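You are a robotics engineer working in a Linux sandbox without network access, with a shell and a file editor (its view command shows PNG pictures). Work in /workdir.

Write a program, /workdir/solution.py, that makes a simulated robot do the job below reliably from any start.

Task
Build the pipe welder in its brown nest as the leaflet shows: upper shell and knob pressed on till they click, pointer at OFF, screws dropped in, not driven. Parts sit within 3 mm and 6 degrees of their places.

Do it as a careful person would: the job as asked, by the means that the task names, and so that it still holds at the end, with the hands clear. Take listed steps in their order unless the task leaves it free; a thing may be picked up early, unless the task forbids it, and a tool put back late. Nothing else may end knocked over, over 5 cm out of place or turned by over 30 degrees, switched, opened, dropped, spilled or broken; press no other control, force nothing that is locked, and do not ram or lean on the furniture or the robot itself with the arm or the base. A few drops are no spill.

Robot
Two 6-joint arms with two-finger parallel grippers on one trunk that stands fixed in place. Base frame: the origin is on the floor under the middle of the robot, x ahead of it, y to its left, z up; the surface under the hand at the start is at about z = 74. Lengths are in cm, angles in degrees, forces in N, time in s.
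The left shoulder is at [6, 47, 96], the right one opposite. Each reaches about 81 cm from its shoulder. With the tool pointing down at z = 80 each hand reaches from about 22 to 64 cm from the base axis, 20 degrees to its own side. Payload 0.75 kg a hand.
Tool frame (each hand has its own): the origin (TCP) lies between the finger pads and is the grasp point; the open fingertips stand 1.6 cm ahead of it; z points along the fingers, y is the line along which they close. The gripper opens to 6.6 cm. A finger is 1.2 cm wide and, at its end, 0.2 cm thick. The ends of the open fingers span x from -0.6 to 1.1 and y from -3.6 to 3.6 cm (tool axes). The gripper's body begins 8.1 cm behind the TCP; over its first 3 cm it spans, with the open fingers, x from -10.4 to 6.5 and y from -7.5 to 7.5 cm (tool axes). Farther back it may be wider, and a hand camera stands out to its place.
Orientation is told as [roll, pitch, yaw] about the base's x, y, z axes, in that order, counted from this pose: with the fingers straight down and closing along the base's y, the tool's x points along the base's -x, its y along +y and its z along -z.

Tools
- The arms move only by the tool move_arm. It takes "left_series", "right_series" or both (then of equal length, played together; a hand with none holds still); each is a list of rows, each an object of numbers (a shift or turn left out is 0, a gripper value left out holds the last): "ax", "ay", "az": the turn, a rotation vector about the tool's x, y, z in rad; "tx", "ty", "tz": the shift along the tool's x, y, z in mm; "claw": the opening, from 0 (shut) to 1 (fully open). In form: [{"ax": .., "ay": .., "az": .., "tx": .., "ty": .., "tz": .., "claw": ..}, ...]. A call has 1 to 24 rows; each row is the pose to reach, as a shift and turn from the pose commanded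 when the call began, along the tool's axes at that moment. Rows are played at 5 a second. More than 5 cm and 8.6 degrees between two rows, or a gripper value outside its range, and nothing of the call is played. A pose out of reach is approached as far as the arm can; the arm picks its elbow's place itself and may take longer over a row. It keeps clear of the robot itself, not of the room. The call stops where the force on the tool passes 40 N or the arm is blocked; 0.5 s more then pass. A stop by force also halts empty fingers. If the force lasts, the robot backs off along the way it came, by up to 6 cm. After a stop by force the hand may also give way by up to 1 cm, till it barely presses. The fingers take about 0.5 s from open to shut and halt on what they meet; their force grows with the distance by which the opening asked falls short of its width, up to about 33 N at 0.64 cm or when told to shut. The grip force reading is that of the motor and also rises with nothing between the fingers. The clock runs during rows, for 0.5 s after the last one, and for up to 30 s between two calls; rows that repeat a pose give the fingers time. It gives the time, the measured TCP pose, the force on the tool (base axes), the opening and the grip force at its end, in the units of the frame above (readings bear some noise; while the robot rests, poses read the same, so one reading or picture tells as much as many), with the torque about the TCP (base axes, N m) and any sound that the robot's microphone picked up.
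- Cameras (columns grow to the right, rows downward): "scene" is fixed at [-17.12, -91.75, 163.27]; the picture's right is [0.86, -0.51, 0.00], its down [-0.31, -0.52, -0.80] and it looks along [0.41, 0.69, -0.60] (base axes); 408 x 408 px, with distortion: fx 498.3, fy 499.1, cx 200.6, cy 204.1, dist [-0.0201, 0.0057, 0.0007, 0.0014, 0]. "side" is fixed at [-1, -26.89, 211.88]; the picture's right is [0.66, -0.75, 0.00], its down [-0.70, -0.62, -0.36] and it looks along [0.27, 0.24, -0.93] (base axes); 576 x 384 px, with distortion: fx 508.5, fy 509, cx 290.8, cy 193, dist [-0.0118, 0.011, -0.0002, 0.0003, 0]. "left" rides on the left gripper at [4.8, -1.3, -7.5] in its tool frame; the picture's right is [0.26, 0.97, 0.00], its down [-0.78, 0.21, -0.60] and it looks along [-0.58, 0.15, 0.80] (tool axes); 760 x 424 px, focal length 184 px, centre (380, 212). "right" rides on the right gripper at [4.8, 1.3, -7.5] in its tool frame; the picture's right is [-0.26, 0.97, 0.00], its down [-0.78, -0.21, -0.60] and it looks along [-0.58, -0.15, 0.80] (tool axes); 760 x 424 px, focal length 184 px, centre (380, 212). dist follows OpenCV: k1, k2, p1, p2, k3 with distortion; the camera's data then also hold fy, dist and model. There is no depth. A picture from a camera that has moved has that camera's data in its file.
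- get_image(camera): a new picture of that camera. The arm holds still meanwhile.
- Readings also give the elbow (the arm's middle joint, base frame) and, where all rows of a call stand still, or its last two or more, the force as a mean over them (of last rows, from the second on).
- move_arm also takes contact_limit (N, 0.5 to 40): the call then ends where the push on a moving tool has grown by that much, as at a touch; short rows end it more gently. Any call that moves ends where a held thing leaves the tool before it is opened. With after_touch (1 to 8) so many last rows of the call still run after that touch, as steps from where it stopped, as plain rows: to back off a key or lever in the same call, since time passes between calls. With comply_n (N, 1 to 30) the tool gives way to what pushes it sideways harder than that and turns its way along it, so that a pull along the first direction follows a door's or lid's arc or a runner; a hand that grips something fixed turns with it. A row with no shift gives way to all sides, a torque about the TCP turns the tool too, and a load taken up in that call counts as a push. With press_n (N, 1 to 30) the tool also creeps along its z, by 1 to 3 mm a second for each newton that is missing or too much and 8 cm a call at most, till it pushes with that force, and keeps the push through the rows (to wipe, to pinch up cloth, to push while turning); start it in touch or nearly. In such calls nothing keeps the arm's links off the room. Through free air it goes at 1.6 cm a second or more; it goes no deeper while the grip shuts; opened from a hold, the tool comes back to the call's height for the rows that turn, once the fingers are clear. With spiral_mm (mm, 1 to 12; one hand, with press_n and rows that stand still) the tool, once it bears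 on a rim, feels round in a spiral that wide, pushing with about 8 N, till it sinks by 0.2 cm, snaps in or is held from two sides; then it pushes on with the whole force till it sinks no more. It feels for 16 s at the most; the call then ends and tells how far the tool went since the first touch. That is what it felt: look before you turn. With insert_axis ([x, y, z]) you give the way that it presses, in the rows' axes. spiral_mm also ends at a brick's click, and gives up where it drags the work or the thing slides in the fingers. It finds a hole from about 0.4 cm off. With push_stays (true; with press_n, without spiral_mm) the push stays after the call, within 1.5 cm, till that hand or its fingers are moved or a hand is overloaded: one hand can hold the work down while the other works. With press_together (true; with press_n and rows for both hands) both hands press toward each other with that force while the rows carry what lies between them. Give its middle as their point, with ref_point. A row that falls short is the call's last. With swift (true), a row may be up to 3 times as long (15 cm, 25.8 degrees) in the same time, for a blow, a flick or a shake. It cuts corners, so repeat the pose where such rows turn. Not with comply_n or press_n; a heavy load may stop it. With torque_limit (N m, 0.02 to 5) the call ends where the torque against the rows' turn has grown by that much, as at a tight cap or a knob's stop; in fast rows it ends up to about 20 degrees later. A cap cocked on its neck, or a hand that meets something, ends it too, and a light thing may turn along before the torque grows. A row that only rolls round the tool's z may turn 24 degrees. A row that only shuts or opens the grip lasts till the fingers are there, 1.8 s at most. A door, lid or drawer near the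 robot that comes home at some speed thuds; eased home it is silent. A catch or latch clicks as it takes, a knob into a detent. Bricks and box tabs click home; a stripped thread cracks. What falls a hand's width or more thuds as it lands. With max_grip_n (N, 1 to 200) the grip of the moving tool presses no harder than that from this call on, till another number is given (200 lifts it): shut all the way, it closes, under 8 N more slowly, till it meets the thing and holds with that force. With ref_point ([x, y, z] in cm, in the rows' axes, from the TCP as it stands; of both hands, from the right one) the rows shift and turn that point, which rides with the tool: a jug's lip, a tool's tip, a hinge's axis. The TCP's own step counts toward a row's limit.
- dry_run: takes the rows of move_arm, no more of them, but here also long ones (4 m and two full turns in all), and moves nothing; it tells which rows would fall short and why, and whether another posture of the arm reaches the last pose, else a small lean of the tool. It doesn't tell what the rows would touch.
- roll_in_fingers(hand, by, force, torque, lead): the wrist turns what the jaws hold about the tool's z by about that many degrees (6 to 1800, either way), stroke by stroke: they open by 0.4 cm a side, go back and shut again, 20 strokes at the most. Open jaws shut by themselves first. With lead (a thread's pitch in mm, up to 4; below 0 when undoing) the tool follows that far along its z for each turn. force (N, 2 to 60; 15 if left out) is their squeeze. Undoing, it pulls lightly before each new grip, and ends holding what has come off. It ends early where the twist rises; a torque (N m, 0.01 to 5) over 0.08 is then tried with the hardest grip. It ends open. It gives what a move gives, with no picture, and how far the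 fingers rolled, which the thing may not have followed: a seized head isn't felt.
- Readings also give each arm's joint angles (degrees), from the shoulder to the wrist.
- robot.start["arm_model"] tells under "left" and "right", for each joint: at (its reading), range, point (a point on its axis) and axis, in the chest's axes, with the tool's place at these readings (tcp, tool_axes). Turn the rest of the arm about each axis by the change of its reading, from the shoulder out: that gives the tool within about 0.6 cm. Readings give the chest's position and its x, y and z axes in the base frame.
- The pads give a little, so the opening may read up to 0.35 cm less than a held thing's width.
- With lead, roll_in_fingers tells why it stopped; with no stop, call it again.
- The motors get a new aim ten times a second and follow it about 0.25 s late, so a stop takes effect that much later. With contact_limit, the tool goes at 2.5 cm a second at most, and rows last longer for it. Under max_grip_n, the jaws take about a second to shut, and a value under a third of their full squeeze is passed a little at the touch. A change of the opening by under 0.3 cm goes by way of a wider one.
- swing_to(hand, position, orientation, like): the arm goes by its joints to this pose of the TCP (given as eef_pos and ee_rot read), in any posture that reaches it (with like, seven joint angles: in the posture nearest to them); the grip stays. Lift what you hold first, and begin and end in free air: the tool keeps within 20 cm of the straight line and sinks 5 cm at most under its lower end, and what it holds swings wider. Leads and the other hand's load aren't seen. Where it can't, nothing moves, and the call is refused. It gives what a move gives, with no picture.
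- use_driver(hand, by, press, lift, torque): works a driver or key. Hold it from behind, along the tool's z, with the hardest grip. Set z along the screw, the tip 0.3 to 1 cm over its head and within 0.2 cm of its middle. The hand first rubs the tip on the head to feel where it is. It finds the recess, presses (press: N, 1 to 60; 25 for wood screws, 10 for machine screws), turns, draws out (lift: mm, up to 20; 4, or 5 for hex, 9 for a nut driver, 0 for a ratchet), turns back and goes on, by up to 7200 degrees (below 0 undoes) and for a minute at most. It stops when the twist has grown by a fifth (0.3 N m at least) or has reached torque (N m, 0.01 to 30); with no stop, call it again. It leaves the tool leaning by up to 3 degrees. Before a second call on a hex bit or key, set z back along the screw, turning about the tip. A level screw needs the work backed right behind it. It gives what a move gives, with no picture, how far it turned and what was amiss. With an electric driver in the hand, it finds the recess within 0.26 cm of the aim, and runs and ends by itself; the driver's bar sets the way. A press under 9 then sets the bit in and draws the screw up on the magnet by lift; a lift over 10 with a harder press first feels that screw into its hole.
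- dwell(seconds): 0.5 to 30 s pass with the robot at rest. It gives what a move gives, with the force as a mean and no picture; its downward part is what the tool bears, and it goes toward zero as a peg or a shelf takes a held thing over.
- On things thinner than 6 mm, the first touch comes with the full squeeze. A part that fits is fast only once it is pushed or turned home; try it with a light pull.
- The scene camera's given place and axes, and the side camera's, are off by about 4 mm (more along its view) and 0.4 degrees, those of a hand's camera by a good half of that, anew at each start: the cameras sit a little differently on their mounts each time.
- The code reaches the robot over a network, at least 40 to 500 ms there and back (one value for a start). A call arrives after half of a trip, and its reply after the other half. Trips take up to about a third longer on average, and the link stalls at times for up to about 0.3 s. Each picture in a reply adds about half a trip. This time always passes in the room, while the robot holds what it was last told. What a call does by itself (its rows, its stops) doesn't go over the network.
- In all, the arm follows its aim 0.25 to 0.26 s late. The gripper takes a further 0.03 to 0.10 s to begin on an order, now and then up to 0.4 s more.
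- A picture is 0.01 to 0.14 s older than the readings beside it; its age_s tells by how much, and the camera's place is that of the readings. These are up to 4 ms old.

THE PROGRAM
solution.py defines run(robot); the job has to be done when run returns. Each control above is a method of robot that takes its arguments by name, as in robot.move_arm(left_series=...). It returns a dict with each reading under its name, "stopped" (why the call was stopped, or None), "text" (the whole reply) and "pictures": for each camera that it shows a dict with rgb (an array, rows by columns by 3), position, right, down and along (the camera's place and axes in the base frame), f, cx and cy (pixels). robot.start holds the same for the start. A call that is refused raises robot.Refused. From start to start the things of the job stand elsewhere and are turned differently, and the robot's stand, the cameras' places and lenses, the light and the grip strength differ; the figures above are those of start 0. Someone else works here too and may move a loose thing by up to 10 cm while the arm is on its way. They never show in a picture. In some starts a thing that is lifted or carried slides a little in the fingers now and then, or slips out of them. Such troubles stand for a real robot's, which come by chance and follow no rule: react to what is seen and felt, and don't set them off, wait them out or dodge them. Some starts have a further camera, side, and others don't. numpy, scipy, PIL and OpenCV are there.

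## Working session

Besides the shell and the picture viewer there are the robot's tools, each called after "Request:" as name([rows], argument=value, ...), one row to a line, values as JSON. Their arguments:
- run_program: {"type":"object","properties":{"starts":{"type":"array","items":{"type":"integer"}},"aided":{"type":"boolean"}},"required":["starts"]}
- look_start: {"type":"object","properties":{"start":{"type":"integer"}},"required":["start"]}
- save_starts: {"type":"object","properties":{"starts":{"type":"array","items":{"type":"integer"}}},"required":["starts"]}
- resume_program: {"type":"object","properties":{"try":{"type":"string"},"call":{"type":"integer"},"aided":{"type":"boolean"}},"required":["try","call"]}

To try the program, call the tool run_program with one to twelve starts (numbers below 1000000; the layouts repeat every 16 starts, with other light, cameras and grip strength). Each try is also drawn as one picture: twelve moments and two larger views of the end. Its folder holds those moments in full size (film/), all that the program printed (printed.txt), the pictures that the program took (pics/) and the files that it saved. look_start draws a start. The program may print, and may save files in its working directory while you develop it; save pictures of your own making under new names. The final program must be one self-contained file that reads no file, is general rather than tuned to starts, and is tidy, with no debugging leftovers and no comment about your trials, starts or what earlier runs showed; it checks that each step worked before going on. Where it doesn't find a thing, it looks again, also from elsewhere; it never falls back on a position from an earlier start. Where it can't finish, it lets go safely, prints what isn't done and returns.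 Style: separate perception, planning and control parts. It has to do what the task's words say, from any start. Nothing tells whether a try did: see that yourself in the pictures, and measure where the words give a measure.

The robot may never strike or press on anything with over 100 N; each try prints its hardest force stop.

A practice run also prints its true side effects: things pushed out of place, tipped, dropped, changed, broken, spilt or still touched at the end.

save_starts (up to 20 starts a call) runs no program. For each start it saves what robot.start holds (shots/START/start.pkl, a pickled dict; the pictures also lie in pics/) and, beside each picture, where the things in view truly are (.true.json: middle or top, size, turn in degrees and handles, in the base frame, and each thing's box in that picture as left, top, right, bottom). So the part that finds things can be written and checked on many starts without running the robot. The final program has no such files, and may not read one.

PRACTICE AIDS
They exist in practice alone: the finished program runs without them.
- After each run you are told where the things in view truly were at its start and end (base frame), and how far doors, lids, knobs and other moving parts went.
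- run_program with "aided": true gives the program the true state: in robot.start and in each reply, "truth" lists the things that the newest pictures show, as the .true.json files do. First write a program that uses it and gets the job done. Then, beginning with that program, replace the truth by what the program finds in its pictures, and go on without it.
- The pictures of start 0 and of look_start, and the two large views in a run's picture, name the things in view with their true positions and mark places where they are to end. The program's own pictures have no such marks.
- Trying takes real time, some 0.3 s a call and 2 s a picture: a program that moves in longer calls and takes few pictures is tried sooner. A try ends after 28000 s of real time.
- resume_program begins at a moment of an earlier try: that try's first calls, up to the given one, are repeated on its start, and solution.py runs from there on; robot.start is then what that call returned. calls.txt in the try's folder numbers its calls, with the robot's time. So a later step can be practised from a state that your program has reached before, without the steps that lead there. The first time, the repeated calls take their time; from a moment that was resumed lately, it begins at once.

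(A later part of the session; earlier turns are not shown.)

```bash
cd /workdir; cat src/db_evidence.py | sed -n 100,253p; cat dev/sol_full.py; cat dev/lib.py
```

```text
def grid_of_shifts(reach, step):
    steps = np.arange(-round(reach / step), round(reach / step) + 1) * step
    return np.array([(x, y, 0) for x in steps for y in steps])


class Finding:
    """A pose of a part. quality is the share of its area that its colours explain; score weighs in its edges."""

    def __init__(self, name, fit, explained, area, likelihood):
        self.name, self.fit, self.place, self.area = name, fit, fit.place, area
        self.quality = explained / max(area, 0.1)
        self.score = likelihood * (max(explained, 0) + 0.15 * area) * fit.support
        self.plausible = self.score > max(0.13 * area, 0.15 * KINDS[name].footprint)


class Spot:
    """A point on the bench where something lies, with the views that show it best."""

    def __init__(self, point, evidences, ground, backdrop, radius, count=3):
        self.point, self.ground, self.backdrop = point, ground, backdrop
        ring = point + np.r_[[(0, 0, 0)], np.c_[circle(0, 0, 0.45 * radius, 6), np.ones(6)]]
        worths = [(evidence.worth(ring)[1], evidence) for evidence in evidences]
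        worths = sorted([(worth.mean() * (worth > 0).mean() ** 2, evidence) for worth, evidence in worths],
                        key=lambda item: -item[0])
        self.patches = [Patch(evidence, point, 1.6 * radius) for worth, evidence in worths[:count]
                        if worth > 0.12 * worths[0][0]]

    def best_shift(self, kind, place, shifts, samples=500):
        totals, areas = zip(*[patch.scores(kind.shape.moved(place), shifts, None, samples) for patch in self.patches])
        totals = np.mean(totals, 0)
        return float(totals.max()), shifted(place, shifts[totals.argmax()]), float(np.mean(areas))

    def rest(self, kind, rotation, point, bias=(0, 0, 0)):
        return settle(kind, shifted(rotation, point - apply(rotation, kind.middle)), self.ground, np.asarray(bias))

    def identify(self, name):
        """The pose of a part that explains the spot best."""
        kind = KINDS[name]
        wide, fine = (grid_of_shifts(4.0, 0.5), grid_of_shifts(0.6, 0.2)) if kind.big else (
            grid_of_shifts(1.2, 0.2), grid_of_shifts(0.3, 0.1))
        rough = []
        for number, (side, turns) in enumerate(kind.sides()):
            for yaw in np.arange(0, 360 / turns, 12 if kind.big else 20):
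                rotation = turn("z", yaw) @ side
                flat = shifted(rotation, self.point - apply(rotation, kind.middle))
                flat = shifted(flat, (self.point[2] - SPOT_HEIGHT - apply(flat, kind.skin)[:, 2].min()) * UP)
                score, place, _ = self.best_shift(kind, flat, wide, 300)
                rough.append((score * likelihood_of(side), number, rotation, apply(place, kind.middle)))
        rough.sort(key=lambda item: -item[0])
        kept = [item for rank, item in enumerate(rough) if item[0] > 0.6 * rough[0][0] and
                sum(other[1] == item[1] for other in rough[:rank]) < (2 if item[1] else 6)][:12] or rough[:1]
        findings = []
        for _, number, rotation, point in kept:
            starts = []
            for bias in np.r_[[(0, 0, 0)], np.c_[circle(0, 0, 0.25 * kind.radius, 4), np.zeros(4)]]:
                place = self.rest(kind, rotation, point, bias)
                if all(angle_between(place, other) > 4 for other in starts):
                    starts.append(place)
            place = max((self.best_shift(kind, start, fine) for start in starts), key=lambda item: item[0])[1]
            findings.append(self.refine(name, place, angle_between(place, rotation) > 1.5, likelihood_of(rotation)))
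        return max(findings, key=lambda finding: finding.score)

    def refine(self, name, place, tipped, likelihood=1.0):
        kind = KINDS[name]
        loose = (4 if kind.big else 8) if tipped else 0.7
        prior = carried(belief([0.4, 0.4, 0.15 if tipped else 0.04], [loose, loose, 10]),
                        place[:3, 3] - apply(place, kind.middle))
        fit = Fit([patch.view for patch in self.patches], kind.shape, place, prior, self.backdrop,
                  (10, 6, 3, 2) if kind.big else (4, 3, 2), 5.0 if kind.big else 2.5)
        score, _, area = self.best_shift(kind, fit.place, np.zeros((1, 3)), 1500)
        return Finding(name, fit, score, area, likelihood)


SPOT_HEIGHT = 0.6


def likelihood_of(side):
    """Parts mostly stand upright, and seldom on their heads."""
    return float(np.interp(lean_of(side), (0, 90, 180), (1.0, 0.88, 0.7)))


class Stock:
    """Finds the loose parts in some views."""

    CELL = 0.25

    def __init__(self, scene, views, names):
        fixed = [(BENCH_TOP + STATION).moved(scene.station)] + scene.solids(without=names)
        self.scene, self.ground = scene, Relief(scene.station, fixed)
        self.backdrop = join([BENCH_TOP.moved(scene.station), PLATES.moved(scene.station)])
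        self.evidences = [Evidence(view, self.ground) for view in views]
        self.hide((LEAFLET + block(-21.5, 21.5, 4, 20, 0, 0.3, WHITE)).moved(scene.leaflet), 5)
        x, y = np.meshgrid(np.arange(-58, 48, self.CELL), np.arange(-21, 38, self.CELL))
        self.points = apply(scene.station, np.stack([x, y, 0 * x], -1))
        below = self.ground.height(self.points.reshape(-1, 3), 0.0)[0].reshape(x.shape)
        self.points[..., 2] += cv2.morphologyEx(below, cv2.MORPH_OPEN, np.ones((11, 11), np.uint8)) + SPOT_HEIGHT

    def hide(self, solid, margin=3):
        for evidence in self.evidences:
            evidence.hide(solid, margin)

    def chart(self, colours):
        """For each point of the bench, how clearly the views show one of some colours there."""
        total, weight = np.zeros(self.points.shape[:2]), 0.05
        for evidence in self.evidences:
            (rows, columns), worth = evidence.worth(self.points)
            odd = (evidence.surprise[rows, columns] > 0.15) & (worth > 0)
            where = rows[odd], columns[odd]
            total[odd] += worth[odd] * np.max([evidence.gain(where, shade * np.array(colour)).clip(0)
                                               for colour in colours for shade in (1.0, 0.6)], 0)
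            weight = weight + worth
        return total / weight

    def peaks(self, name, count, near=None, reach=0.0):
        """The points at which a part's colours show best."""
        kind = KINDS[name]
        chart = cv2.GaussianBlur(self.chart(kind.colours), (0, 0), 0.28 * kind.radius / self.CELL)
        if near is not None:
            chart[np.linalg.norm(self.points - near, axis=2) > reach] = 0
        found = []
        while len(found) < count and chart.max() > (0.02 if not found else max(0.02, 0.12 * found[0][0])):
            point = self.points[np.unravel_index(chart.argmax(), chart.shape)]
            found.append((chart.max(), point))
            chart[np.linalg.norm(self.points - point, axis=2) < 1.1 * kind.radius] = 0
        return found

    def spot(self, point, radius):
        return Spot(point, self.evidences, self.ground, self.backdrop, radius)

    def assign(self, names, near=None, reach=0.0):
        """The findings that share out the spots among some parts so as to explain the most."""
        points, findings = [], {}
        for row, name in enumerate(names):
            radius = KINDS[name].radius
            for _, point in self.peaks(name, 2 if KINDS[name].big else 4, near, reach):
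                finding = self.spot(point, radius).identify(name)
                middle = apply(finding.place, KINDS[name].middle)
                column = next((k for k, other in enumerate(points) if length((other - middle)[:2]) < 0.8 * radius), len(points))
                points[column:column + 1] = points[column:column + 1] or [middle]
                if finding.plausible and finding.score > getattr(findings.get((row, column)), "score", 0):
                    findings[row, column] = finding
        scores = np.zeros((len(names), len(points)))
        for cell, finding in findings.items():
            scores[cell] = finding.score
        return {names[row]: findings[row, column] for row, column in zip(*linear_sum_assignment(-scores))
                if (row, column) in findings}

    def take(self, names, near=None, reach=0.0):
        """Finds some parts, the big ones first."""
        found = self.assign([name for name in names if KINDS[name].big], near, reach)
        for finding in found.values():
            self.hide(KINDS[finding.name].shape.moved(finding.place))
        return {**found, **self.assign([name for name in names if not KINDS[name].big], near, reach)}
import sys; sys.path.insert(0,'/workdir/dev')
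import lib, traceback
from lib import *
def run(robot):
    s,R=dev_robot(robot); k=Lookout(R); k.prepare(); w=Worker(k); bad=[]
    for n in KINDS:
        try: ok=w.install(n)
        except Exception:
            note('CRASH',traceback.format_exc()); ok=False; w.upset=True
        dev_truth(R,k.scene,n,s); note('STEP',n,ok,'cpu',time.process_time())
        if not ok:
            bad.append(n)
            if n=='lower shell' or len(bad)>2: break
    w.withdraw(); print('bad',bad)
"""exec all src modules into one namespace"""
import os
os.environ.setdefault('OPENBLAS_NUM_THREADS','1')
import re,glob,pickle,sys,time,json
for _f in sorted(glob.glob(os.environ.get('SRC','/workdir/src')+'/*.py')): exec(compile(open(_f).read(),_f,'exec'),globals())
np.set_printoptions(precision=3,suppress=True,linewidth=200)
def tile(ims,w):
    ims=list(ims)
    while len(ims)%w: ims.append(ims[0]*0)
    return np.vstack([np.hstack(ims[i:i+w]) for i in range(0,len(ims),w)])
def label(im,t,y=16): return cv2.putText(np.ascontiguousarray(im),str(t),(4,y),0,.5,(255,0,255),1,cv2.LINE_AA)
def save(im,f='a'): cv2.imwrite(f'/workdir/v/{f}.png',np.ascontiguousarray(im[...,::-1]))
def Kmat(v): return np.array([[v.focal[0],0,v.centre[0]],[0,v.focal[1],v.centre[1]],[0,0,1]])
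def ortho(v,frame,x0,x1,y0,y1,z,S,grid=True):
    """plane z of frame; image right = +x, up = +y"""
    o=apply(frame,[x0,y1,z]); H=Kmat(v)@v.camera[:3,:3].T@np.c_[frame[:3,0]/S,-frame[:3,1]/S,o-v.eye]
    im=cv2.warpPerspective(v.rgb,H,(int((x1-x0)*S),int((y1-y0)*S)),flags=cv2.INTER_CUBIC|cv2.WARP_INVERSE_MAP)
    return gridded(im,x0,x1,y0,y1,S) if grid else im
def gridded(im,x0,x1,y0,y1,S):
    im=np.ascontiguousarray(im)
    for x in range(int(np.ceil(x0)),int(x1)+1):
        cv2.putText(im,str(x),(int((x-x0)*S)-5,12),0,.4,(255,0,255),1)
        for y in range(int(np.ceil(y0)),int(y1)+1): cv2.drawMarker(im,(int(round((x-x0)*S)),int(round((y1-y)*S))),(0,0,255),0,5)
    for y in range(int(np.ceil(y0)),int(y1)+1): cv2.putText(im,str(y),(0,int((y1-y)*S)+4),0,.4,(255,0,255),1)
    return im
def crop(v,c,half,n,pts=(),gamma=1.0):
    """virtual camera aimed at c; pts = list of (world points, colour)"""
    a=np.asarray(c)-v.eye; D=length(a); a=a/D; r=unit(-v.camera[:3,0]+a*(a@v.camera[:3,0])); d=np.cross(a,r); f=n/2*D/half
    K=np.array([[f,0,n/2],[0,f,n/2],[0,0,1]]); B=np.c_[r,d,a]
    im=cv2.warpPerspective(v.rgb,Kmat(v)@v.camera[:3,:3].T@B@np.linalg.inv(K),(n,n),flags=cv2.INTER_CUBIC|cv2.WARP_INVERSE_MAP)
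    if gamma!=1: im=(255*(im/255.)**gamma).astype(np.uint8)
    for P,col in pts:
        if not len(P): continue
        u=(np.asarray(P)-v.eye)@B@K.T; u=u[:,:2]/u[:,2:]
        for x,y in u:
            if 0<=x<n and 0<=y<n: cv2.circle(im,(int(x*16),int(y*16)),12,col,-1,cv2.LINE_AA,4)
    return im
def edgepts(v,solid,place,others=None,spacing=1.5): return apply(place,Outline(v,solid,place,others,spacing).points)
def overlay(v,items,s=2):
    im=cv2.resize(v.rgb,None,fx=s,fy=s,interpolation=cv2.INTER_CUBIC)
    for P,col in items:
        if len(P):
            for x,y in (v.project(P)+.5)*s-.5:
                if abs(x)<5000 and abs(y)<5000: cv2.circle(im,(int(x*16),int(y*16)),10,col,-1,cv2.LINE_AA,4)
    return im[::-1,::-1].copy()
def truth(s):
    T={}
    for f in glob.glob(f'/workdir/shots/{s%16}/pics/*.true.json'):
        for t in json.load(open(f))['things']: T[t['name']]=t
    return T
def goff(s): return np.array(truth(s)['mica shield']['centre'])-[58.4,-33,76]
def startof(s): return pickle.load(open(f'/workdir/shots/{s}/start.pkl','rb'))
def rot_rpy(rpy): return Rotation.from_euler('xyz',rpy,degrees=True).as_matrix()@np.diag([-1.,1,-1])
def tool_of(r,h): return pose(r[h+'_eef_pos'],rot_rpy(r[h+'_ee_rot']))
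def data012(s): return pickle.load(open(f'/workdir/runs/012_start{s}/data.pkl','rb'))
def zoom(im,x0,x1,y0,y1,S,gamma=1.,step=10):
    """raw pixel crop with tick labels"""
    c=cv2.resize(im[y0:y1,x0:x1],None,fx=S,fy=S,interpolation=cv2.INTER_CUBIC)
    c=np.ascontiguousarray((255*(c/255.)**gamma).astype(np.uint8))
    for x in range(-(-x0//step)*step,x1,step):
        cv2.putText(c,str(x),(int((x-x0+.5)*S)-10,10),0,.35,(255,0,255),1)
        for y in range(-(-y0//step)*step,y1,step): cv2.circle(c,(int((x-x0+.5)*S),int((y-y0+.5)*S)),1,(255,0,255),-1)
    for y in range(-(-y0//step)*step,y1,step): cv2.putText(c,str(y),(0,int((y-y0+.5)*S)+4),0,.35,(255,0,255),1)
    return c
def mask_fingers(v,cam,gap,grow=3):
    t=View({'rgb':v.rgb,'f':v.focal[0],'cx':380,'cy':212,'right':[1,0,0],'down':[0,1,0],'along':[0,0,1],'position':[0,0,0]},cam)
    m=np.zeros(v.rgb.shape[:2],np.uint8)
    for q in t.project(fingers(gap).faces): cv2.fillConvexPoly(m,np.rint(q*8).astype(np.int32),1,8,3)
    m[362:]=1; v.hidden=cv2.dilate(m,np.ones((2*grow+1,2*grow+1),np.uint8))
def handeye(shots,h):
    """shots = [(pic,reading)] -> nominal, corrected camera-in-tool"""
    from fitter import Group,bundle
    cam=[inverse(tool_of(r,h))@View(p).camera for p,r in shots]
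    c=pose(np.median([k[:3,3] for k in cam],0),nearest_rotation(sum(k[:3,:3] for k in cam))); items=[]
    for p,r in shots:
        gap=round(r[h+'_finger_gap'],2)
        if gap<.5: continue
        v=View(p,shifted(c,-c[:3,3])); v.hidden[335:]=1; items.append((v,gap))
    g=Group(pose(),belief([.2,.2,.45],.15,c),items)
    bundle(lambda P,a:fingers(a).at(*-c[:3,3]),{},[],[g],(25,18,12,8,4,2),6.,rim=True,verbose=False)
    return c,inverse(g.place@pose(-c[:3,3]))@shifted(c,-c[:3,3])
def station_pose(s): return flat_pose(*(goff(s)+[44.2,2,74]),-90)
def views(s,name=None):
    T,res=pickle.load(open(f'/tmp/views{s}.pkl','rb')); return [v for n,h,v in res if name is None or n.startswith(name)]
def showfit(v,fit,s=1):
    p=apply(fit.place,fit.outline.points); return label(overlay(v,[(p[fit.weights<.4],(255,0,0)),(p[fit.weights>=.4],(0,0,255))],s),'%.2f %d'%(fit.support,fit.count))
def best_views(V,c,n,maxd=30,elev=(0,90)):
    L=[]
    for v in V:
        d=np.asarray(c)-v.eye; e=np.degrees(np.arcsin(-unit(d)[2]))
        if v.local(c)[2]>2 and v.usable(v.project(c)+np.array([[0,0],[12,0],[-12,0],[0,12],[0,-12]])).all() and length(d)<maxd and elev[0]<=e<=elev[1]: L.append((length(d)*unit(v.local(c))[2],v))
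    L.sort(key=lambda x:x[0]); return [v for _,v in L[:n]]
def scan_truth(s):
    T=pickle.load(open(f'/tmp/views{s}.pkl','rb'))[0]; return T if isinstance(T,dict) else {t['name']:t for t in T}
def part_pose(s,name):
    t=truth(s)[name]; return flat_pose(t['centre'][0],t['centre'][1],t['foot_top_z'][0],t['yaw'])
def median_ortho(V,F,x0,x1,y0,y1,z,S,minel=40):
    acc=0;W=0
    xs,ys=np.meshgrid(x0+np.arange(int((x1-x0)*S))/S,y1-np.arange(int((y1-y0)*S))/S); P=apply(F,np.stack([xs,ys,0*xs+z],-1))
    for v in V:
        px=v.project(P); d=P-v.eye; D=np.linalg.norm(d,axis=-1); el=-d[...,2]/D
        w=(v.usable(px)&(v.local(P)[...,2]>1))*(el**2/D*10)**8
        im=cv2.remap(v.rgb,px.astype(np.float32),None,cv2.INTER_CUBIC).astype(float); acc=acc+im*w[...,None]; W=W+w
    return gridded((acc/np.maximum(W,1e-30)[...,None]).clip(0,255).astype(np.uint8),x0,x1,y0,y1,S)
def true_place(t,name):
    """pose from a truth entry (tilt direction unknown -> flat)"""
    k=KINDS[name]; p=flat_pose(*t['centre'],t['yaw'])
    return p@pose([0,0,-t['size'][2]/2])
def true_scene(s):
    sc=Scene(station_pose(s)); T=truth(s)
    for n in KINDS:
        if n in T and KINDS[n].home is None: sc.places[n]=true_place(T[n],n)
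    if 'leaflet' in T: t=T['leaflet']; sc.leaflet=flat_pose(*t['centre'][:2],74,t['yaw'])@pose([0,-9.65,0])
    return sc
class FakeRobot:
    def __init__(s,k): s.start=startof(k)
LOG={'f':None,'n':0,'robot':None,'pics':True}
def _fmt(a):
    if isinstance(a,np.ndarray):
        if a.shape==(6,): return '[%s|%s]'%(' '.join('%.1f'%(10*x) for x in a[:3]),' '.join('%.1f'%np.degrees(x) for x in a[3:]))
        return '['+' '.join('%.2f'%x for x in a.ravel())+']'
    return '%.2f'%a if isinstance(a,float) else str(a)
def state(L): return "(%.1f %.1f %.1f F%.0f)" % (*(10 * about_z(np.pi / 2) @ (-L.miss() - L.kind.entry * UP)), L.arm.force[2])
class _P(pickle.Pickler):
    def persistent_id(s,o): return 'robot' if isinstance(o,(Spy,Replay)) else None
class _U(pickle.Unpickler):
    def persistent_load(s,p): return s.robot
def load_snapshot(f,robot):
    u=_U(open(f,'rb')); u.robot=robot; return u.load()
def note(*a,view=None,fit=None,screw=None,snapshot=None):
    if LOG['f'] is None: LOG['f']=open('log.txt','w')
    tag=''; im=None
    if snapshot is not None and LOG.get('record'):
        os.makedirs('snaps',exist_ok=True); _P(open('snaps/%04d.pkl'%LOG.get('calls',0),'wb')).dump(snapshot)
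    if fit is not None and fit.count and LOG['pics']: im=fitpics(fit)[-1]
    if screw is not None and LOG['pics']:
        S=screw; im=crop(S.views[-1],apply(S.place,[0,0,1.1]),2.0,360,[([apply(S.place,S.HEAD)+S.head@S.axes,S.place[:3,3]+S.end@S.axes],(255,0,0))],.8)
    if im is not None:
        LOG['n']+=1; tag='#%d'%LOG['n']; os.makedirs('fits',exist_ok=True); cv2.imwrite('fits/%03d.jpg'%LOG['n'],label(im,tag+' '+' '.join(map(_fmt,a[:3])))[...,::-1])
    print('%d c%d'%(LOG.get('clock',0),LOG.get('calls',0)),*map(_fmt,a),tag,file=LOG['f'],flush=True)
class Spy:
    """robot wrapper that keeps the clock and the truth, and records the replies"""
    def __init__(s,r): s.r=r; s.start=r.start; s.Refused=r.Refused; s.truth={}; s.all=[]; s.rec=open('replies.pkl','wb'); pickle.dump(('start',{},dict(r.start)),s.rec); LOG['record']=True
    def __getattr__(s,k):
        f=getattr(s.r,k)
        def g(*a,**kw):
            try: o=f(*a,**kw)
            except s.Refused as e:
                note('REFUSED',k,str(e)[:200]); pickle.dump((k,kw,None),s.rec); raise
            pickle.dump((k,kw,dict(o)),s.rec); s.rec.flush(); digest(s,o)
            return o
        return g
def digest(s,o):
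    LOG['calls']=LOG.get('calls',0)+1; LOG['clock']=o.get('clock',LOG.get('clock',0))
    if o.get('truth'):
        t=o['truth']; s.all=t['things'] if isinstance(t,dict) else t; s.truth={x['name']:x for x in s.all}
    if o.get('stopped'): note('STOPPED',o['stopped'][:110])
    if o.get('heard'): note('SOUND',o['heard'])
def replies(run):
    f=open('/workdir/runs/%s/replies.pkl'%run,'rb')
    while True:
        try: yield pickle.load(f)
        except (EOFError,pickle.UnpicklingError): return
class Replay:
    """plays a run's recorded replies from a call on"""
    class Refused(Exception): pass
    def __init__(s,run,call=0):
        s.it=replies(run); s.start=next(s.it)[2]; s.truth={}; s.all=[]; n=0
        while n<call: n+=next(s.it)[2] is not None
        LOG['calls']=call
    def __getattr__(s,k):
        if k.startswith('_'): raise AttributeError(k)
        def g(*a,**kw):
            kk,_,o=next(s.it)
            if kk!=k: raise SystemExit('replay diverged at %d: %s for %s'%(LOG['calls'],k,kk))
            if o is None: raise s.Refused()
            digest(s,o); return o
        return g
def restore(run,call):
    R=Replay(run,call); w,name=load_snapshot('/workdir/runs/%s/snaps/%04d.pkl'%(run,call),R); return R,w,name
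def said(arm): return ' / '.join(l for l in arm.reply['text'].split('\n') if not l.startswith(('left_','right_','clock','chest','left joints','right joints')))
def dev_robot(robot):
    s=int(re.findall(r'start(\d+)',os.getcwd())[-1]); R=LOG['robot']=Spy(robot); dev_fill(R,s); return s,R
def dev_truth(R,sc,n,s):
    M=sc.station@inverse(station_pose(s)); seat=inverse(M)@sc.seat(n)
    t=R.truth.get(n) or (min((x for x in R.all if x['name']=='shell screw'),key=lambda x:length(x['centre']-apply(seat,KINDS[n].middle)),default=None) if n[:5]=='screw' else None)
    if t: note('TRUTH',n,apply(inverse(seat),t['centre'])-KINDS[n].middle,'yaw',round(wrap(t['yaw']-yaw_of(seat),360/KINDS[n].turns)),'tilt',t['tilt'])
def dev_fill(R,s):
    """a resumed run's start lacks pictures and arm model"""
    R.start=st=dict(R.start); st['pictures']=dict(st.get('pictures') or {})
    for h in ('left','right'):
        if h not in st['pictures']: st['pictures'][h]=R.get_image(camera=h)['pictures'][h]
    for k in ('arm_model','chest position'):
        if k not in st: st[k]=startof(s%16)[k]

def fitpics(fit,n=360,dots=True):
    o=[];k=0
    for v,ol in fit.outlines:
        if len(ol)<6: continue
        p=apply(fit.place,ol.points); w=fit.weights[k:k+len(ol)]; k+=len(ol); c=(p.min(0)+p.max(0))/2
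        o.append(crop(v,c,max(2.2,length(p.max(0)-p.min(0))*.6),n,[(p[w<.4],(255,0,0)),(p[w>=.4],(0,255,255))] if dots else [],.8))
    return o
def loadviews(f):
    o=[]
    for d in pickle.load(open(f,'rb')): v=View.__new__(View); v.__dict__=d; o.append(v)
    return o
def survey_of(s):
    """views, estimated station, map from true base frame to the program's"""
    st=pickle.load(open('/tmp/st%d.pkl'%s,'rb')); return loadviews('/tmp/sv%d.pkl'%s),st,st@inverse(station_pose(s))
```

```bash
cd /workdir; cat dev/t_held.py dev/t_seat.py dev/dump_checks.py dev/summ.py dev/lg.py; ls /tmp/dump; grep -h -A2 " down " runs/024_start*/log.txt | grep -E "measure screw" | head -20; grep -h -B1 "shows" runs/024_start*/log.txt | grep -E "screw" | head -30
```

```text
from lib import *
def dumps(s,what):
    f=open('/tmp/dump/024_start%d.pkl'%s,'rb')
    while True:
        try: d=pickle.load(f)
        except (EOFError,pickle.UnpicklingError): return
        if d['what']!=what: continue
        v=View.__new__(View); v.__dict__=d['view']; d['view']=v
        sc=Scene(d['station']); sc.places=d['places']; sc.seated=d['seated']; d['scene']=sc
        yield d
def err(d,place):
    k=KINDS[d['name']]; c,tilt,yaw=d['truth']; e=apply(place,k.middle)-c
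    return e,lean_of(place)-tilt
if __name__=='__main__':
    rows=[]
    for s in map(int,sys.argv[1:]):
        for d in dumps(s,'held'):
            if d['truth'] is None or d['truth'][1]>45: continue
            v=d['view']; rows.append((d['name'],d['first'],*err(d,v.tool@d['held'])[0],err(d,v.tool@d['held'])[1],*err(d,v.tool@d['after'])[0],err(d,v.tool@d['after'])[1]))
    for n in KINDS:
        a=np.array([r[1:] for r in rows if r[0]==n],float)
        if len(a): f=a[a[:,0]>0]; print('%-16s n%3d first before med'%(n,len(a)),np.median(f[:,1:5],0).round(2),'mad',np.median(abs(f[:,1:5]-np.median(f[:,1:5],0)),0).round(2),'all after med',np.median(a[:,5:],0).round(2),'rms',a[:,5:].std(0).round(2))
from t_held import *
LOG['f']=open('/dev/null','w'); LOG['pics']=False; O={}
for s in (16,17,19,20,24,26,28,29):
    for d in dumps(s,'seated'):
        n=d['name']; k=KINDS[n]; v=d['view']; sc=d['scene']; K=Lookout.__new__(Lookout); K.scene=sc
        seat=sc.places[n]; f=K.measure(n,v,[.1,.1,.15],[2,2,3]); q=K.shows(n,v,f.place); alt=[]
        for dz in (.4,.8):
            sc.places[n]=shifted(seat,dz*UP); alt.append(K.measure(n,v,[.05,.05,.08],[2,2,3]).support)
        sc.places.pop(n); sh=K.measure('lower shell',v,[.08,.08,.04],[.15,.15,.5]).support if n!='lower shell' and 'upper shell' not in sc.seated else K.measure('upper shell',v,[.08,.08,.04],[.15,.15,.5]).support if n!='lower shell' else 0
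        bad=''
        if d['truth']:
            e=d['truth'][0]-apply(seat,k.middle); t=min(d['truth'][1],180-d['truth'][1]); bad='!(%.1f,%d)'%(length(e),t) if length(e)>.28 or t>5 else ''
        O.setdefault(n if not k.screw else 'screw',[]).append('%.2f/%.2f/%.2f/%.2f%s'%(f.support,max(alt),q,sh,bad))
for n,o in O.items(): print(n[:8],*o)
from lib import *
import lib,copy
run=sys.argv[1]; s=int(run.split('start')[1]); LOG['f']=open('/dev/null','w'); LOG['pics']=False
calls=sorted(int(f[:4]) for f in os.listdir('/workdir/runs/%s/snaps'%run))
out=open('/tmp/dump/%s.pkl'%run,'wb'); R=None
def pack(v): 
    d=dict(v.__dict__); d['_smooth']=None; return d
def tru(name,sc):
    M=sc.station@inverse(station_pose(s)); t=R.truth.get(name)
    return t and (apply(M,t['centre']),t['tilt'],t['yaw']+yaw_of(M))
fh=Worker.find_held
def find_held(self,load,view,doubt=1.0):
    if not load.kind.screw and load.is_held():
        d=dict(what='held',call=LOG['calls'],name=load.name,first=not load.support,held=load.held,view=pack(view),gap=load.arm.gap,places=dict(self.scene.places),seated=list(self.scene.seated),station=self.scene.station,truth=tru(load.name,self.scene),doubt=doubt,grasp=load.move.grasp.hand)
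        fh(self,load,view,doubt); d['after']=pitched(load.held,load.pitch); pickle.dump(d,out); return
    fh(self,load,view,doubt)
Worker.find_held=find_held
ms=Lookout.measure
def measure(self,name,view,shift,turning):
    if list(shift)==[0.1,0.1,0.15] or name in self.scene.seated or True:
        what='seated' if list(shift)==[0.1,0.1,0.15] else 'shell' if name in self.scene.seated else 'pick'
        if what!='shell': pickle.dump(dict(what=what,call=LOG['calls'],name=name,view=pack(view),places=dict(self.scene.places),seated=list(self.scene.seated),station=self.scene.station,truth=tru(name,self.scene),shell=tru('lower shell',self.scene)),out)
    return ms(self,name,view,shift,turning)
Lookout.measure=measure
R,w,name=restore(run,calls[0]); bad=[]
try:
    for n in KINDS:
        if not w.install(n): bad.append(n)
        if len(bad)>2: break
except BaseException as e: print(run,'ended',repr(e),LOG['calls'])
out.close(); print(run,bad)
import sys,re,glob
for d in sorted(glob.glob('/workdir/runs/%s_start*'%sys.argv[1]),key=lambda d:int(d.split('start')[-1])):
    o=[];cur='';t0=None
    for l in open(d+'/log.txt'):
        w=l.split()
        if len(w)<3: continue
        if w[2]=='ATTEMPT' and t0 is None: t0=int(w[0]); o.append('prep%d'%t0)
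        if w[2]=='PLAN': cur+='P' if 'True' in l else 'D'
        if w[2]=='TRY': cur+='i' if ' IN ' in l else '.'
        if w[2]=='MISHAP': cur+='M'
        if w[2]=='CRASH': cur+='CRASH'
        if w[2]=='STOPPED': cur+='S'
        if w[2]=='SOUND': cur+='<%s>'%w[3]
        if w[2]=='STEP':
            o.append('%s:%s%s(%d)'%(w[3][:3] if w[3]!='screw' else 's',cur,'' if 'True' in l else '!!',int(w[0])-t0)); cur=''; t0=int(w[0]); cpu=w[-1]
    print(d.split('start')[-1],*o,'cpu',cpu)
import sys,re
# lg.py run_start part [maxlines] [skip]
run,part=sys.argv[1:3]; mx=int(sys.argv[3]) if len(sys.argv)>3 else 60; skip=int(sys.argv[4]) if len(sys.argv)>4 else 0; on=False; n=0
for l in open('/workdir/runs/%s/log.txt'%run.replace('_','_start')):
    w=l.split()
    if len(w)>3 and w[2]=='ATTEMPT' and ' '.join(w[3:]).startswith(part): on=True
    if on and not (len(w)>2 and w[2]=='look' and float(w[4])>.45):
        n+=1
        if skip<n<=mx+skip: print(l.rstrip()[:210])
    if on and len(w)>2 and w[2]=='STEP': break
024_start16.pkl
024_start17.pkl
024_start19.pkl
024_start20.pkl
024_start24.pkl
024_start26.pkl
024_start28.pkl
024_start29.pkl
1636 c843 measure screw 1 0.42 31 [-0.2 -0.4 0.1|0.4 -0.1 -0.0] #196
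1680 c876 measure screw 2 0.50 32 [0.2 -0.0 0.2|0.0 0.2 0.0] #203
1712 c898 measure screw 3 0.44 34 [0.0 -0.3 0.5|0.2 0.1 0.0] #208
1814 c969 measure screw 4 0.32 31 [0.0 0.1 0.0|-0.2 0.1 0.0] #223
1860 c1002 measure screw 5 0.49 32 [0.1 0.1 0.3|-0.2 0.1 -0.0] #230
1262 c696 measure screw 1 0.43 34 [-0.2 -0.1 -0.2|0.1 -0.2 -0.0] #177
1400 c784 measure screw 3 0.55 27 [0.0 -0.1 0.2|0.1 0.0 0.0] #185
1438 c808 measure screw 4 0.36 30 [0.0 -0.0 -0.0|-0.0 0.0 0.0] #190
1474 c832 measure screw 5 0.44 29 [0.0 0.0 0.1|0.0 0.0 -0.0] #195
2283 c1254 measure screw 1 0.33 35 [-0.1 -0.3 0.3|0.2 -0.0 0.0] #287
2316 c1278 measure screw 2 0.44 35 [-0.0 -0.1 0.2|0.2 0.0 -0.0] #292
2430 c1370 measure screw 3 0.44 32 [0.4 0.2 0.9|-0.1 0.4 0.0] #314
2514 c1432 measure screw 4 0.52 33 [0.1 0.2 0.4|-0.2 0.2 -0.0] #329
2545 c1455 measure screw 5 0.44 34 [0.2 -0.4 0.0|0.3 0.2 -0.0] #334
1636 c843 measure screw 1 0.42 31 [-0.2 -0.4 0.1|0.4 -0.1 -0.0] #196
1636 c843 shows screw 1 0.22 of 0.3 
1680 c876 measure screw 2 0.50 32 [0.2 -0.0 0.2|0.0 0.2 0.0] #203
1680 c876 shows screw 2 -0.03 of 0.3 
1712 c898 measure screw 3 0.44 34 [0.0 -0.3 0.5|0.2 0.1 0.0] #208
1712 c898 shows screw 3 0.29 of 0.3 
1814 c969 measure screw 4 0.32 31 [0.0 0.1 0.0|-0.2 0.1 0.0] #223
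1814 c969 shows screw 4 0.20 of 0.3 
1860 c1002 measure screw 5 0.49 32 [0.1 0.1 0.3|-0.2 0.1 -0.0] #230
1860 c1002 shows screw 5 0.33 of 0.3 
1262 c696 measure screw 1 0.43 34 [-0.2 -0.1 -0.2|0.1 -0.2 -0.0] #177
1262 c696 shows screw 1 0.29 of 0.3 
1400 c784 measure screw 3 0.55 27 [0.0 -0.1 0.2|0.1 0.0 0.0] #185
1400 c784 shows screw 3 0.30 of 0.3 
1438 c808 measure screw 4 0.36 30 [0.0 -0.0 -0.0|-0.0 0.0 0.0] #190
1438 c808 shows screw 4 0.15 of 0.3 
1474 c832 measure screw 5 0.44 29 [0.0 0.0 0.1|0.0 0.0 -0.0] #195
1474 c832 shows screw 5 0.26 of 0.3 
2283 c1254 measure screw 1 0.33 35 [-0.1 -0.3 0.3|0.2 -0.0 0.0] #287
2283 c1254 shows screw 1 0.05 of 0.3 
2316 c1278 measure screw 2 0.44 35 [-0.0 -0.1 0.2|0.2 0.0 -0.0] #292
2316 c1278 shows screw 2 -0.01 of 0.3 
2430 c1370 measure screw 3 0.44 32 [0.4 0.2 0.9|-0.1 0.4 0.0] #314
2430 c1370 shows screw 3 0.24 of 0.3 
2514 c1432 measure screw 4 0.52 33 [0.1 0.2 0.4|-0.2 0.2 -0.0] #329
2514 c1432 shows screw 4 0.17 of 0.3 
2545 c1455 measure screw 5 0.44 34 [0.2 -0.4 0.0|0.3 0.2 -0.0] #334
2545 c1455 shows screw 5 0.36 of 0.3 
```

```bash
cd /workdir/dev; python t_seat.py; cd ..; python dev/summ.py 024; sed -n 1,99p src/db_evidence.py
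```

```text
lower sh 0.58/0.56/0.73/0.00 0.53/0.49/0.69/0.00 0.60/0.51/0.72/0.00 0.50/0.44/0.73/0.00 0.50/0.49/0.77/0.00 0.41/0.35/0.71/0.00 0.55/0.55/0.76/0.00 0.50/0.44/0.76/0.00
red indi 0.67/0.33/0.31/0.62 0.42/0.16/0.47/0.58 0.67/0.29/0.40/0.59 0.39/0.18/0.46/0.54 0.28/0.16/0.52/0.50 0.49/0.25/0.51/0.61 0.31/0.17/0.39/0.57 0.44/0.21/0.44/0.66
lamp kee 0.48/0.25/0.13/0.56 0.50/0.26/-0.32/0.56 0.61/0.43/0.07/0.61 0.41/0.27/-0.21/0.51 0.05/0.06/0.24/0.04!(0.9,0) 0.78/0.49/0.40/0.60 0.39/0.21/-0.30/0.51 0.79/0.50/0.24/0.58
mica shi 0.40/0.39/-0.35/0.61 0.24/0.22/-0.62/0.59 0.50/0.39/-0.57/0.52 0.50/0.35/-0.59/0.53 0.41/0.36/0.14/0.04!(0.4,0) 0.75/0.59/-0.45/0.62 0.55/0.50/-0.44/0.55 0.42/0.45/-0.56/0.52
dial the 0.43/0.42/0.20/0.54 0.52/0.45/0.33/0.46 0.20/0.19/0.41/0.11!(4.9,2) 0.38/0.33/0.34/0.40 0.35/0.19/0.35/0.07!(0.5,0) 0.40/0.42/0.28/0.59 0.27/0.33/0.28/0.57!(0.8,0) 0.18/0.21/-0.16/0.14!(1.4,18)
shaft bu 0.67/0.32/0.80/0.60 0.66/0.23/0.80/0.56 0.00/0.00/0.63/0.02!(4.4,0) 0.68/0.26/0.82/0.50 0.50/0.22/0.82/0.06!(0.4,0) 0.61/0.41/0.83/0.63 0.14/0.10/0.74/0.54!(0.8,15) 0.19/0.17/0.19/0.21!(1.8,69)
terminal 0.76/0.65/0.20/0.54 0.62/0.61/0.35/0.54 0.80/0.61/0.28/0.61 0.69/0.53/0.18/0.56
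blue cap 0.75/0.51/0.58/0.52 0.62/0.53/0.51/0.48 0.42/0.26/0.68/0.02!(0.4,0) 0.43/0.36/0.70/0.50 0.36/0.10/0.86/0.08!(0.4,0) 0.75/0.19/0.71/0.53 0.46/0.30/0.77/0.49 0.71/0.52/0.78/0.53
rocker s 0.32/0.21/0.58/0.55 0.45/0.22/0.21/0.52 0.07/0.11/-0.05/0.04!(1.2,0) 0.17/0.08/0.24/0.06!(1.2,0) 0.51/0.33/0.56/0.52 0.37/0.17/0.35/0.43 0.54/0.16/0.40/0.50
mains in 0.68/0.24/0.43/0.41 0.32/0.18/0.30/0.55 0.17/0.08/0.23/0.08!(1.2,0) 0.39/0.23/0.46/0.58 0.30/0.17/0.31/0.49 0.54/0.21/0.36/0.59
heater u 0.70/0.58/0.55/0.45 0.61/0.53/0.54/0.36 0.45/0.42/0.48/0.09 0.55/0.41/0.61/0.30 0.61/0.28/0.57/0.26 0.65/0.60/0.61/0.34
upper sh 0.64/0.61/0.37/0.15!(0.4,3) 0.60/0.39/0.30/0.08 0.51/0.46/0.35/0.13!(0.1,6) 0.65/0.61/0.39/0.15!(0.4,3) 0.61/0.61/0.40/0.08
pointer  0.43/0.37/0.28/0.75 0.36/0.25/0.30/0.42 0.42/0.30/0.41/0.71 0.13/0.12/-0.09/0.47 0.11/0.15/-0.09/0.57
screw 0.42/0.22/0.22/0.59 0.50/0.23/-0.03/0.63 0.44/0.22/0.29/0.33 0.32/0.14/0.20/0.50 0.49/0.21/0.33/0.63 0.43/0.11/0.29/0.47 0.55/0.22/0.30/0.67 0.36/0.23/0.15/0.71 0.44/0.20/0.26/0.42 0.33/0.11/0.05/0.50 0.44/0.17/-0.01/0.46 0.44/0.23/0.24/0.28 0.52/0.26/0.17/0.36 0.44/0.28/0.36/0.53
green in 0.21/0.15/0.47/0.58 0.23/0.14/0.33/0.60
16 prep84 low:PiMPSMPMPi(194) red:Pi(43) gre:PiMDDDMDDPiMPMD!!(440) lam:Pi(59) mic:P....i(88) dia:Pi(51) sha:Pi(47) ter:P..ii..MPi(174) blu:Pi(52) roc:Pi(55) mai:Pi(53) hea:P...i(104) upp:Pii<snap>(65) poi:PMPi<snap>(85) s:Pi(42) s:P.i(44) s:Pi(32) s:P.....i(102) s:P.i(46) cpu 238.91
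17 prep87 low:PiiMPi(151) red:Pii(47) gre:Pii(41) lam:Pi(57) mic:P...i(76) dia:DP.i.i(120) sha:Pi(42) ter:P....i(96) blu:DDPi(128) roc:Pii(68) mai:P..i(79) hea:Pi(50) upp:Piiiiii<snap>(113) poi:Pi<snap>(42) s:P..i(65) s:PSM!!(86) s:P.i(52) s:Pi(38) s:Pi(36) cpu 117.23
19 prep96 low:Pi(78) red:Pii(61) gre:PiMDMDMDMDMDMDMDMDM!!(372) lam:Pi(64) mic:P...i(83) dia:Pi(59) sha:PMDPi(157) ter:!!(95) blu:Pi(62) roc:PMPi(110) mai:!!(93) cpu 200.48
20 prep78 low:DPi(119) red:Pi(26) gre:PMDMDMDMDMDMDMDMDM!!(205) lam:Pi(49) mic:P.ii(56) dia:P.ii(59) sha:Pi(39) ter:P......iiiiSM!!(215) blu:PiMP..i.ii(176) roc:DD!!(196) cpu 176.54
24 prep80 low:DPi(116) red:Pi(31) gre:PMPiMDMDDMD!!(327) lam:Pi(80) mic:Pi(33) dia:Pi(42) sha:PiiiiiiiiiiiiMPiiiiiiii(255) ter:P............MDDMDDMDMDSMDMDSM!!(484) blu:P....MP............MP............MP............MP....i.i.....MP.SMPiiMPi(995) roc:Pi(157) mai:Pi(42) hea:P......MP..i(237) upp:Pii!!(166) cpu 305.38
26 prep81 low:Piii(112) red:Pi(34) gre:PMDMDDDMDDDMD!!(377) lam:Pi(60) mic:Pi(40) dia:Pi(42) sha:DPi(86) ter:P.i(62) blu:DP..i(103) roc:DP.ii.MDMP.i(241) mai:Pi..i(83) hea:P......MP......MP......MP......MP......MP......MP.i(807) upp:P.i<snap>(77) poi:Pi<snap>(38) s:Pi(40) s:Pi(33) s:P..i.i.ii(114) s:P.....i(84) s:Pi(31) cpu 229.78
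28 prep78 low:DPii(128) red:Pi.i(55) gre:Pii(43) lam:Pi(46) mic:P..i(55) dia:Pi(44) sha:Piii(68) ter:P..i...MP.iSM!!(248) blu:P.i(72) roc:Pi(46) mai:DDPi(130) hea:P......MP......MP......MP......MP......MP......MP.....i(926) upp:Piii.iiMPiiiiiiMPiiiiiiMPiiiiiiMPiiiiiiMPiiiiiiMPiiiiiiMPiiiiiiMPiiiiiiM!!(949) poi:Pi!!(162) cpu 198.72
29 prep87 low:Pi(77) red:P.i(56) gre:PMDMDMDMDMDMDMDMDM!!(379) lam:P.i(75) mic:P............MP..i(259) dia:Pi(59) sha:DPi(106) ter:P.MPiMP...iSMMDP.i(341) blu:DDP.i(147) roc:P....i(104) mai:Pi(57) hea:PMP...i.i(172) upp:PiMP.iMP.iiiiiMPiiP.i..i.MP...i.iMP.iii.iMP.ii.i.MP..iiiiM!!(1099) poi:Pi!!(169) cpu 247.77


def mismatch(rgb, colour, dimmest, brightest, palest, tolerance):
    """How badly pixels fit a colour, from 0 to 1, when that may show dimmer, brighter or paler."""
    colour = np.asarray(colour, np.float32)
    level, own_level = rgb.mean(-1), colour.mean(-1) + 1e-3
    tint, own_tint = rgb - level[..., None], colour - own_level[..., None]
    strength = np.einsum("...k,...k->...", own_tint, own_tint) + 1e-3
    light = np.clip(level / own_level, dimmest, brightest)
    share = np.clip(np.einsum("...k,...k->...", tint, own_tint) / strength, palest * light, 1.15 * light)
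    tint = tint - share[..., None] * own_tint
    spread = 4 + tolerance * (0.1 * level + light * np.sqrt(strength))
    misses = np.einsum("...k,...k->...", tint, tint) / spread ** 2 + ((level - light * own_level) / (4 + 0.04 * level)) ** 2
    return np.minimum(misses / 9, 1)


class Evidence:
    """A view with its light evened out, and how little each of its pixels looks like the bare ground."""

    def __init__(self, view, ground):
        self.view = view
        expected, walls = ground.picture(view)
        known, self.valid = expected.any(2), view.hidden == 0
        expected = np.where(known[..., None], cv2.GaussianBlur(expected, (0, 0), 0.7), np.float32(BENCH))
        rgb = cv2.GaussianBlur(view.rgb.astype(np.float32), (0, 0), 0.6)
        sample = (known & self.valid)[::4, ::4]
        if sample.any():
            rgb /= np.median((rgb / (expected + 1))[::4, ::4][sample], axis=0) + 0.01
        ratio = rgb[::4, ::4].mean(2) / (expected[::4, ::4].mean(2) + 1)
        weight = sample * (1 - mismatch(rgb[::4, ::4], expected[::4, ::4], 0.5, 1.4, 0.6, 0.1)) + np.float32(0.02)
        light = cv2.GaussianBlur(weight * np.where(weight > 0.1, ratio, 1), (0, 0), 5) / cv2.GaussianBlur(weight, (0, 0), 5)
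        rgb /= cv2.resize(light, rgb.shape[1::-1])[..., None]
        dimmest = 0.8 - 0.55 * cv2.dilate(walls.astype(np.uint8), np.ones((7, 7), np.uint8)).astype(np.float32)
        surprise = np.min([mismatch(rgb, np.roll(expected, shift, (0, 1)), dimmest, 1.05, 0.72, 0.1)
                           for shift in ((0, 0), (1, 1), (1, -1), (-1, 1), (-1, -1))], 0)
        self.rgb, self.surprise = rgb.astype(np.float16), np.where(known, surprise, 0.6).astype(np.float16)

    def hide(self, solid, margin):
        self.valid &= self.view.mask(solid, margin) == 0

    def gain(self, where, colour):
        """How much better than the ground a part's colour explains some pixels, from -1 to 1."""
        rgb = self.rgb[where].astype(np.float32)
        misses = mismatch(rgb, colour, 0.6, 1.25 + 30 / np.mean(colour), 0.45, 0.17)
        return (self.surprise[where] - PART_HANDICAP - (1 - PART_HANDICAP) * misses) * self.valid[where]

    def worth(self, points):
        """The pixels of some points, and how well the view shows them."""
        view = self.view
        pixels, sight = view.project(points), view.eye - points
        columns, rows = np.moveaxis(np.clip(np.rint(pixels), 0, view.size - 1).astype(int), -1, 0)
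        distance = np.linalg.norm(sight, axis=-1)
        shown = view.usable(pixels) & self.valid[rows, columns] & (view.local(points)[..., 2] > 2)
        return (rows, columns), shown * (sight[..., 2].clip(0) / distance * 20 / distance) ** 2


PART_HANDICAP = 0.12


class Patch:
    """The piece of a view round a point, against which poses of parts are scored by their colours."""

    def __init__(self, evidence, point, radius):
        self.evidence, self.view = evidence, evidence.view
        depth = self.view.local(point)[2]
        self.pixel_area = depth ** 3 / length(point - self.view.eye) / self.view.focal.prod()
        corners = self.view.project(point + radius * np.array(list(itertools.product((-1, 1), (-1, 1), (-0.4, 0.6)))))
        self.low, self.high = (np.clip(edge, 0, self.view.size).astype(int) for edge in (corners.min(0), corners.max(0)))
        self._gains = {}

    def gains(self, colour):
        if colour not in self._gains:
            window = np.s_[self.low[1]:self.high[1], self.low[0]:self.high[0]]
            self._gains[colour] = np.pad(self.evidence.gain(window, colour), 1)
        return self._gains[colour]

    def scores(self, solid, shifts, others=None, samples=500):
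        """For each shift of a solid, the area that it explains better than the ground; and its area in view."""
        view = self.view
        corners = view.project(solid.corners())
        low, high = np.maximum(corners.min(0), self.low), np.minimum(corners.max(0), self.high)
        if (high <= low).any():
            return np.zeros(len(shifts)), 0.0
        stride = max(0.7, np.sqrt((high - low).prod() / samples))
        pixels = np.stack(np.meshgrid(*[np.arange(a + stride / 2, b, stride) for a, b in zip(low, high)]), -1).reshape(-1, 2)
        faces, _ = cast(solid if others is None else solid + others, view.eye, view.rays(pixels))
        own = (faces >= 0) & (faces < len(solid.faces))
        pixels, faces = pixels[own], faces[own]
        centre = solid.corners().mean(0)
        moves = view.project(centre + shifts) - view.project(centre) - self.low + 1
        colours = solid.colours[faces] * np.where(solid.normals[faces, 2:] > 0.5, 1.0, 0.6)
        totals = np.zeros(len(shifts))
        for colour in set(map(tuple, colours)):
            gains = self.gains(colour)
            cells = np.clip(np.rint(pixels[(colours == colour).all(1), None] + moves), 0, np.array(gains.shape[::-1]) - 1)
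            totals += gains[cells[..., 1].astype(int), cells[..., 0].astype(int)].sum(0)
        area = stride ** 2 * self.pixel_area
        return totals * area, view.usable(pixels).sum() * area
```

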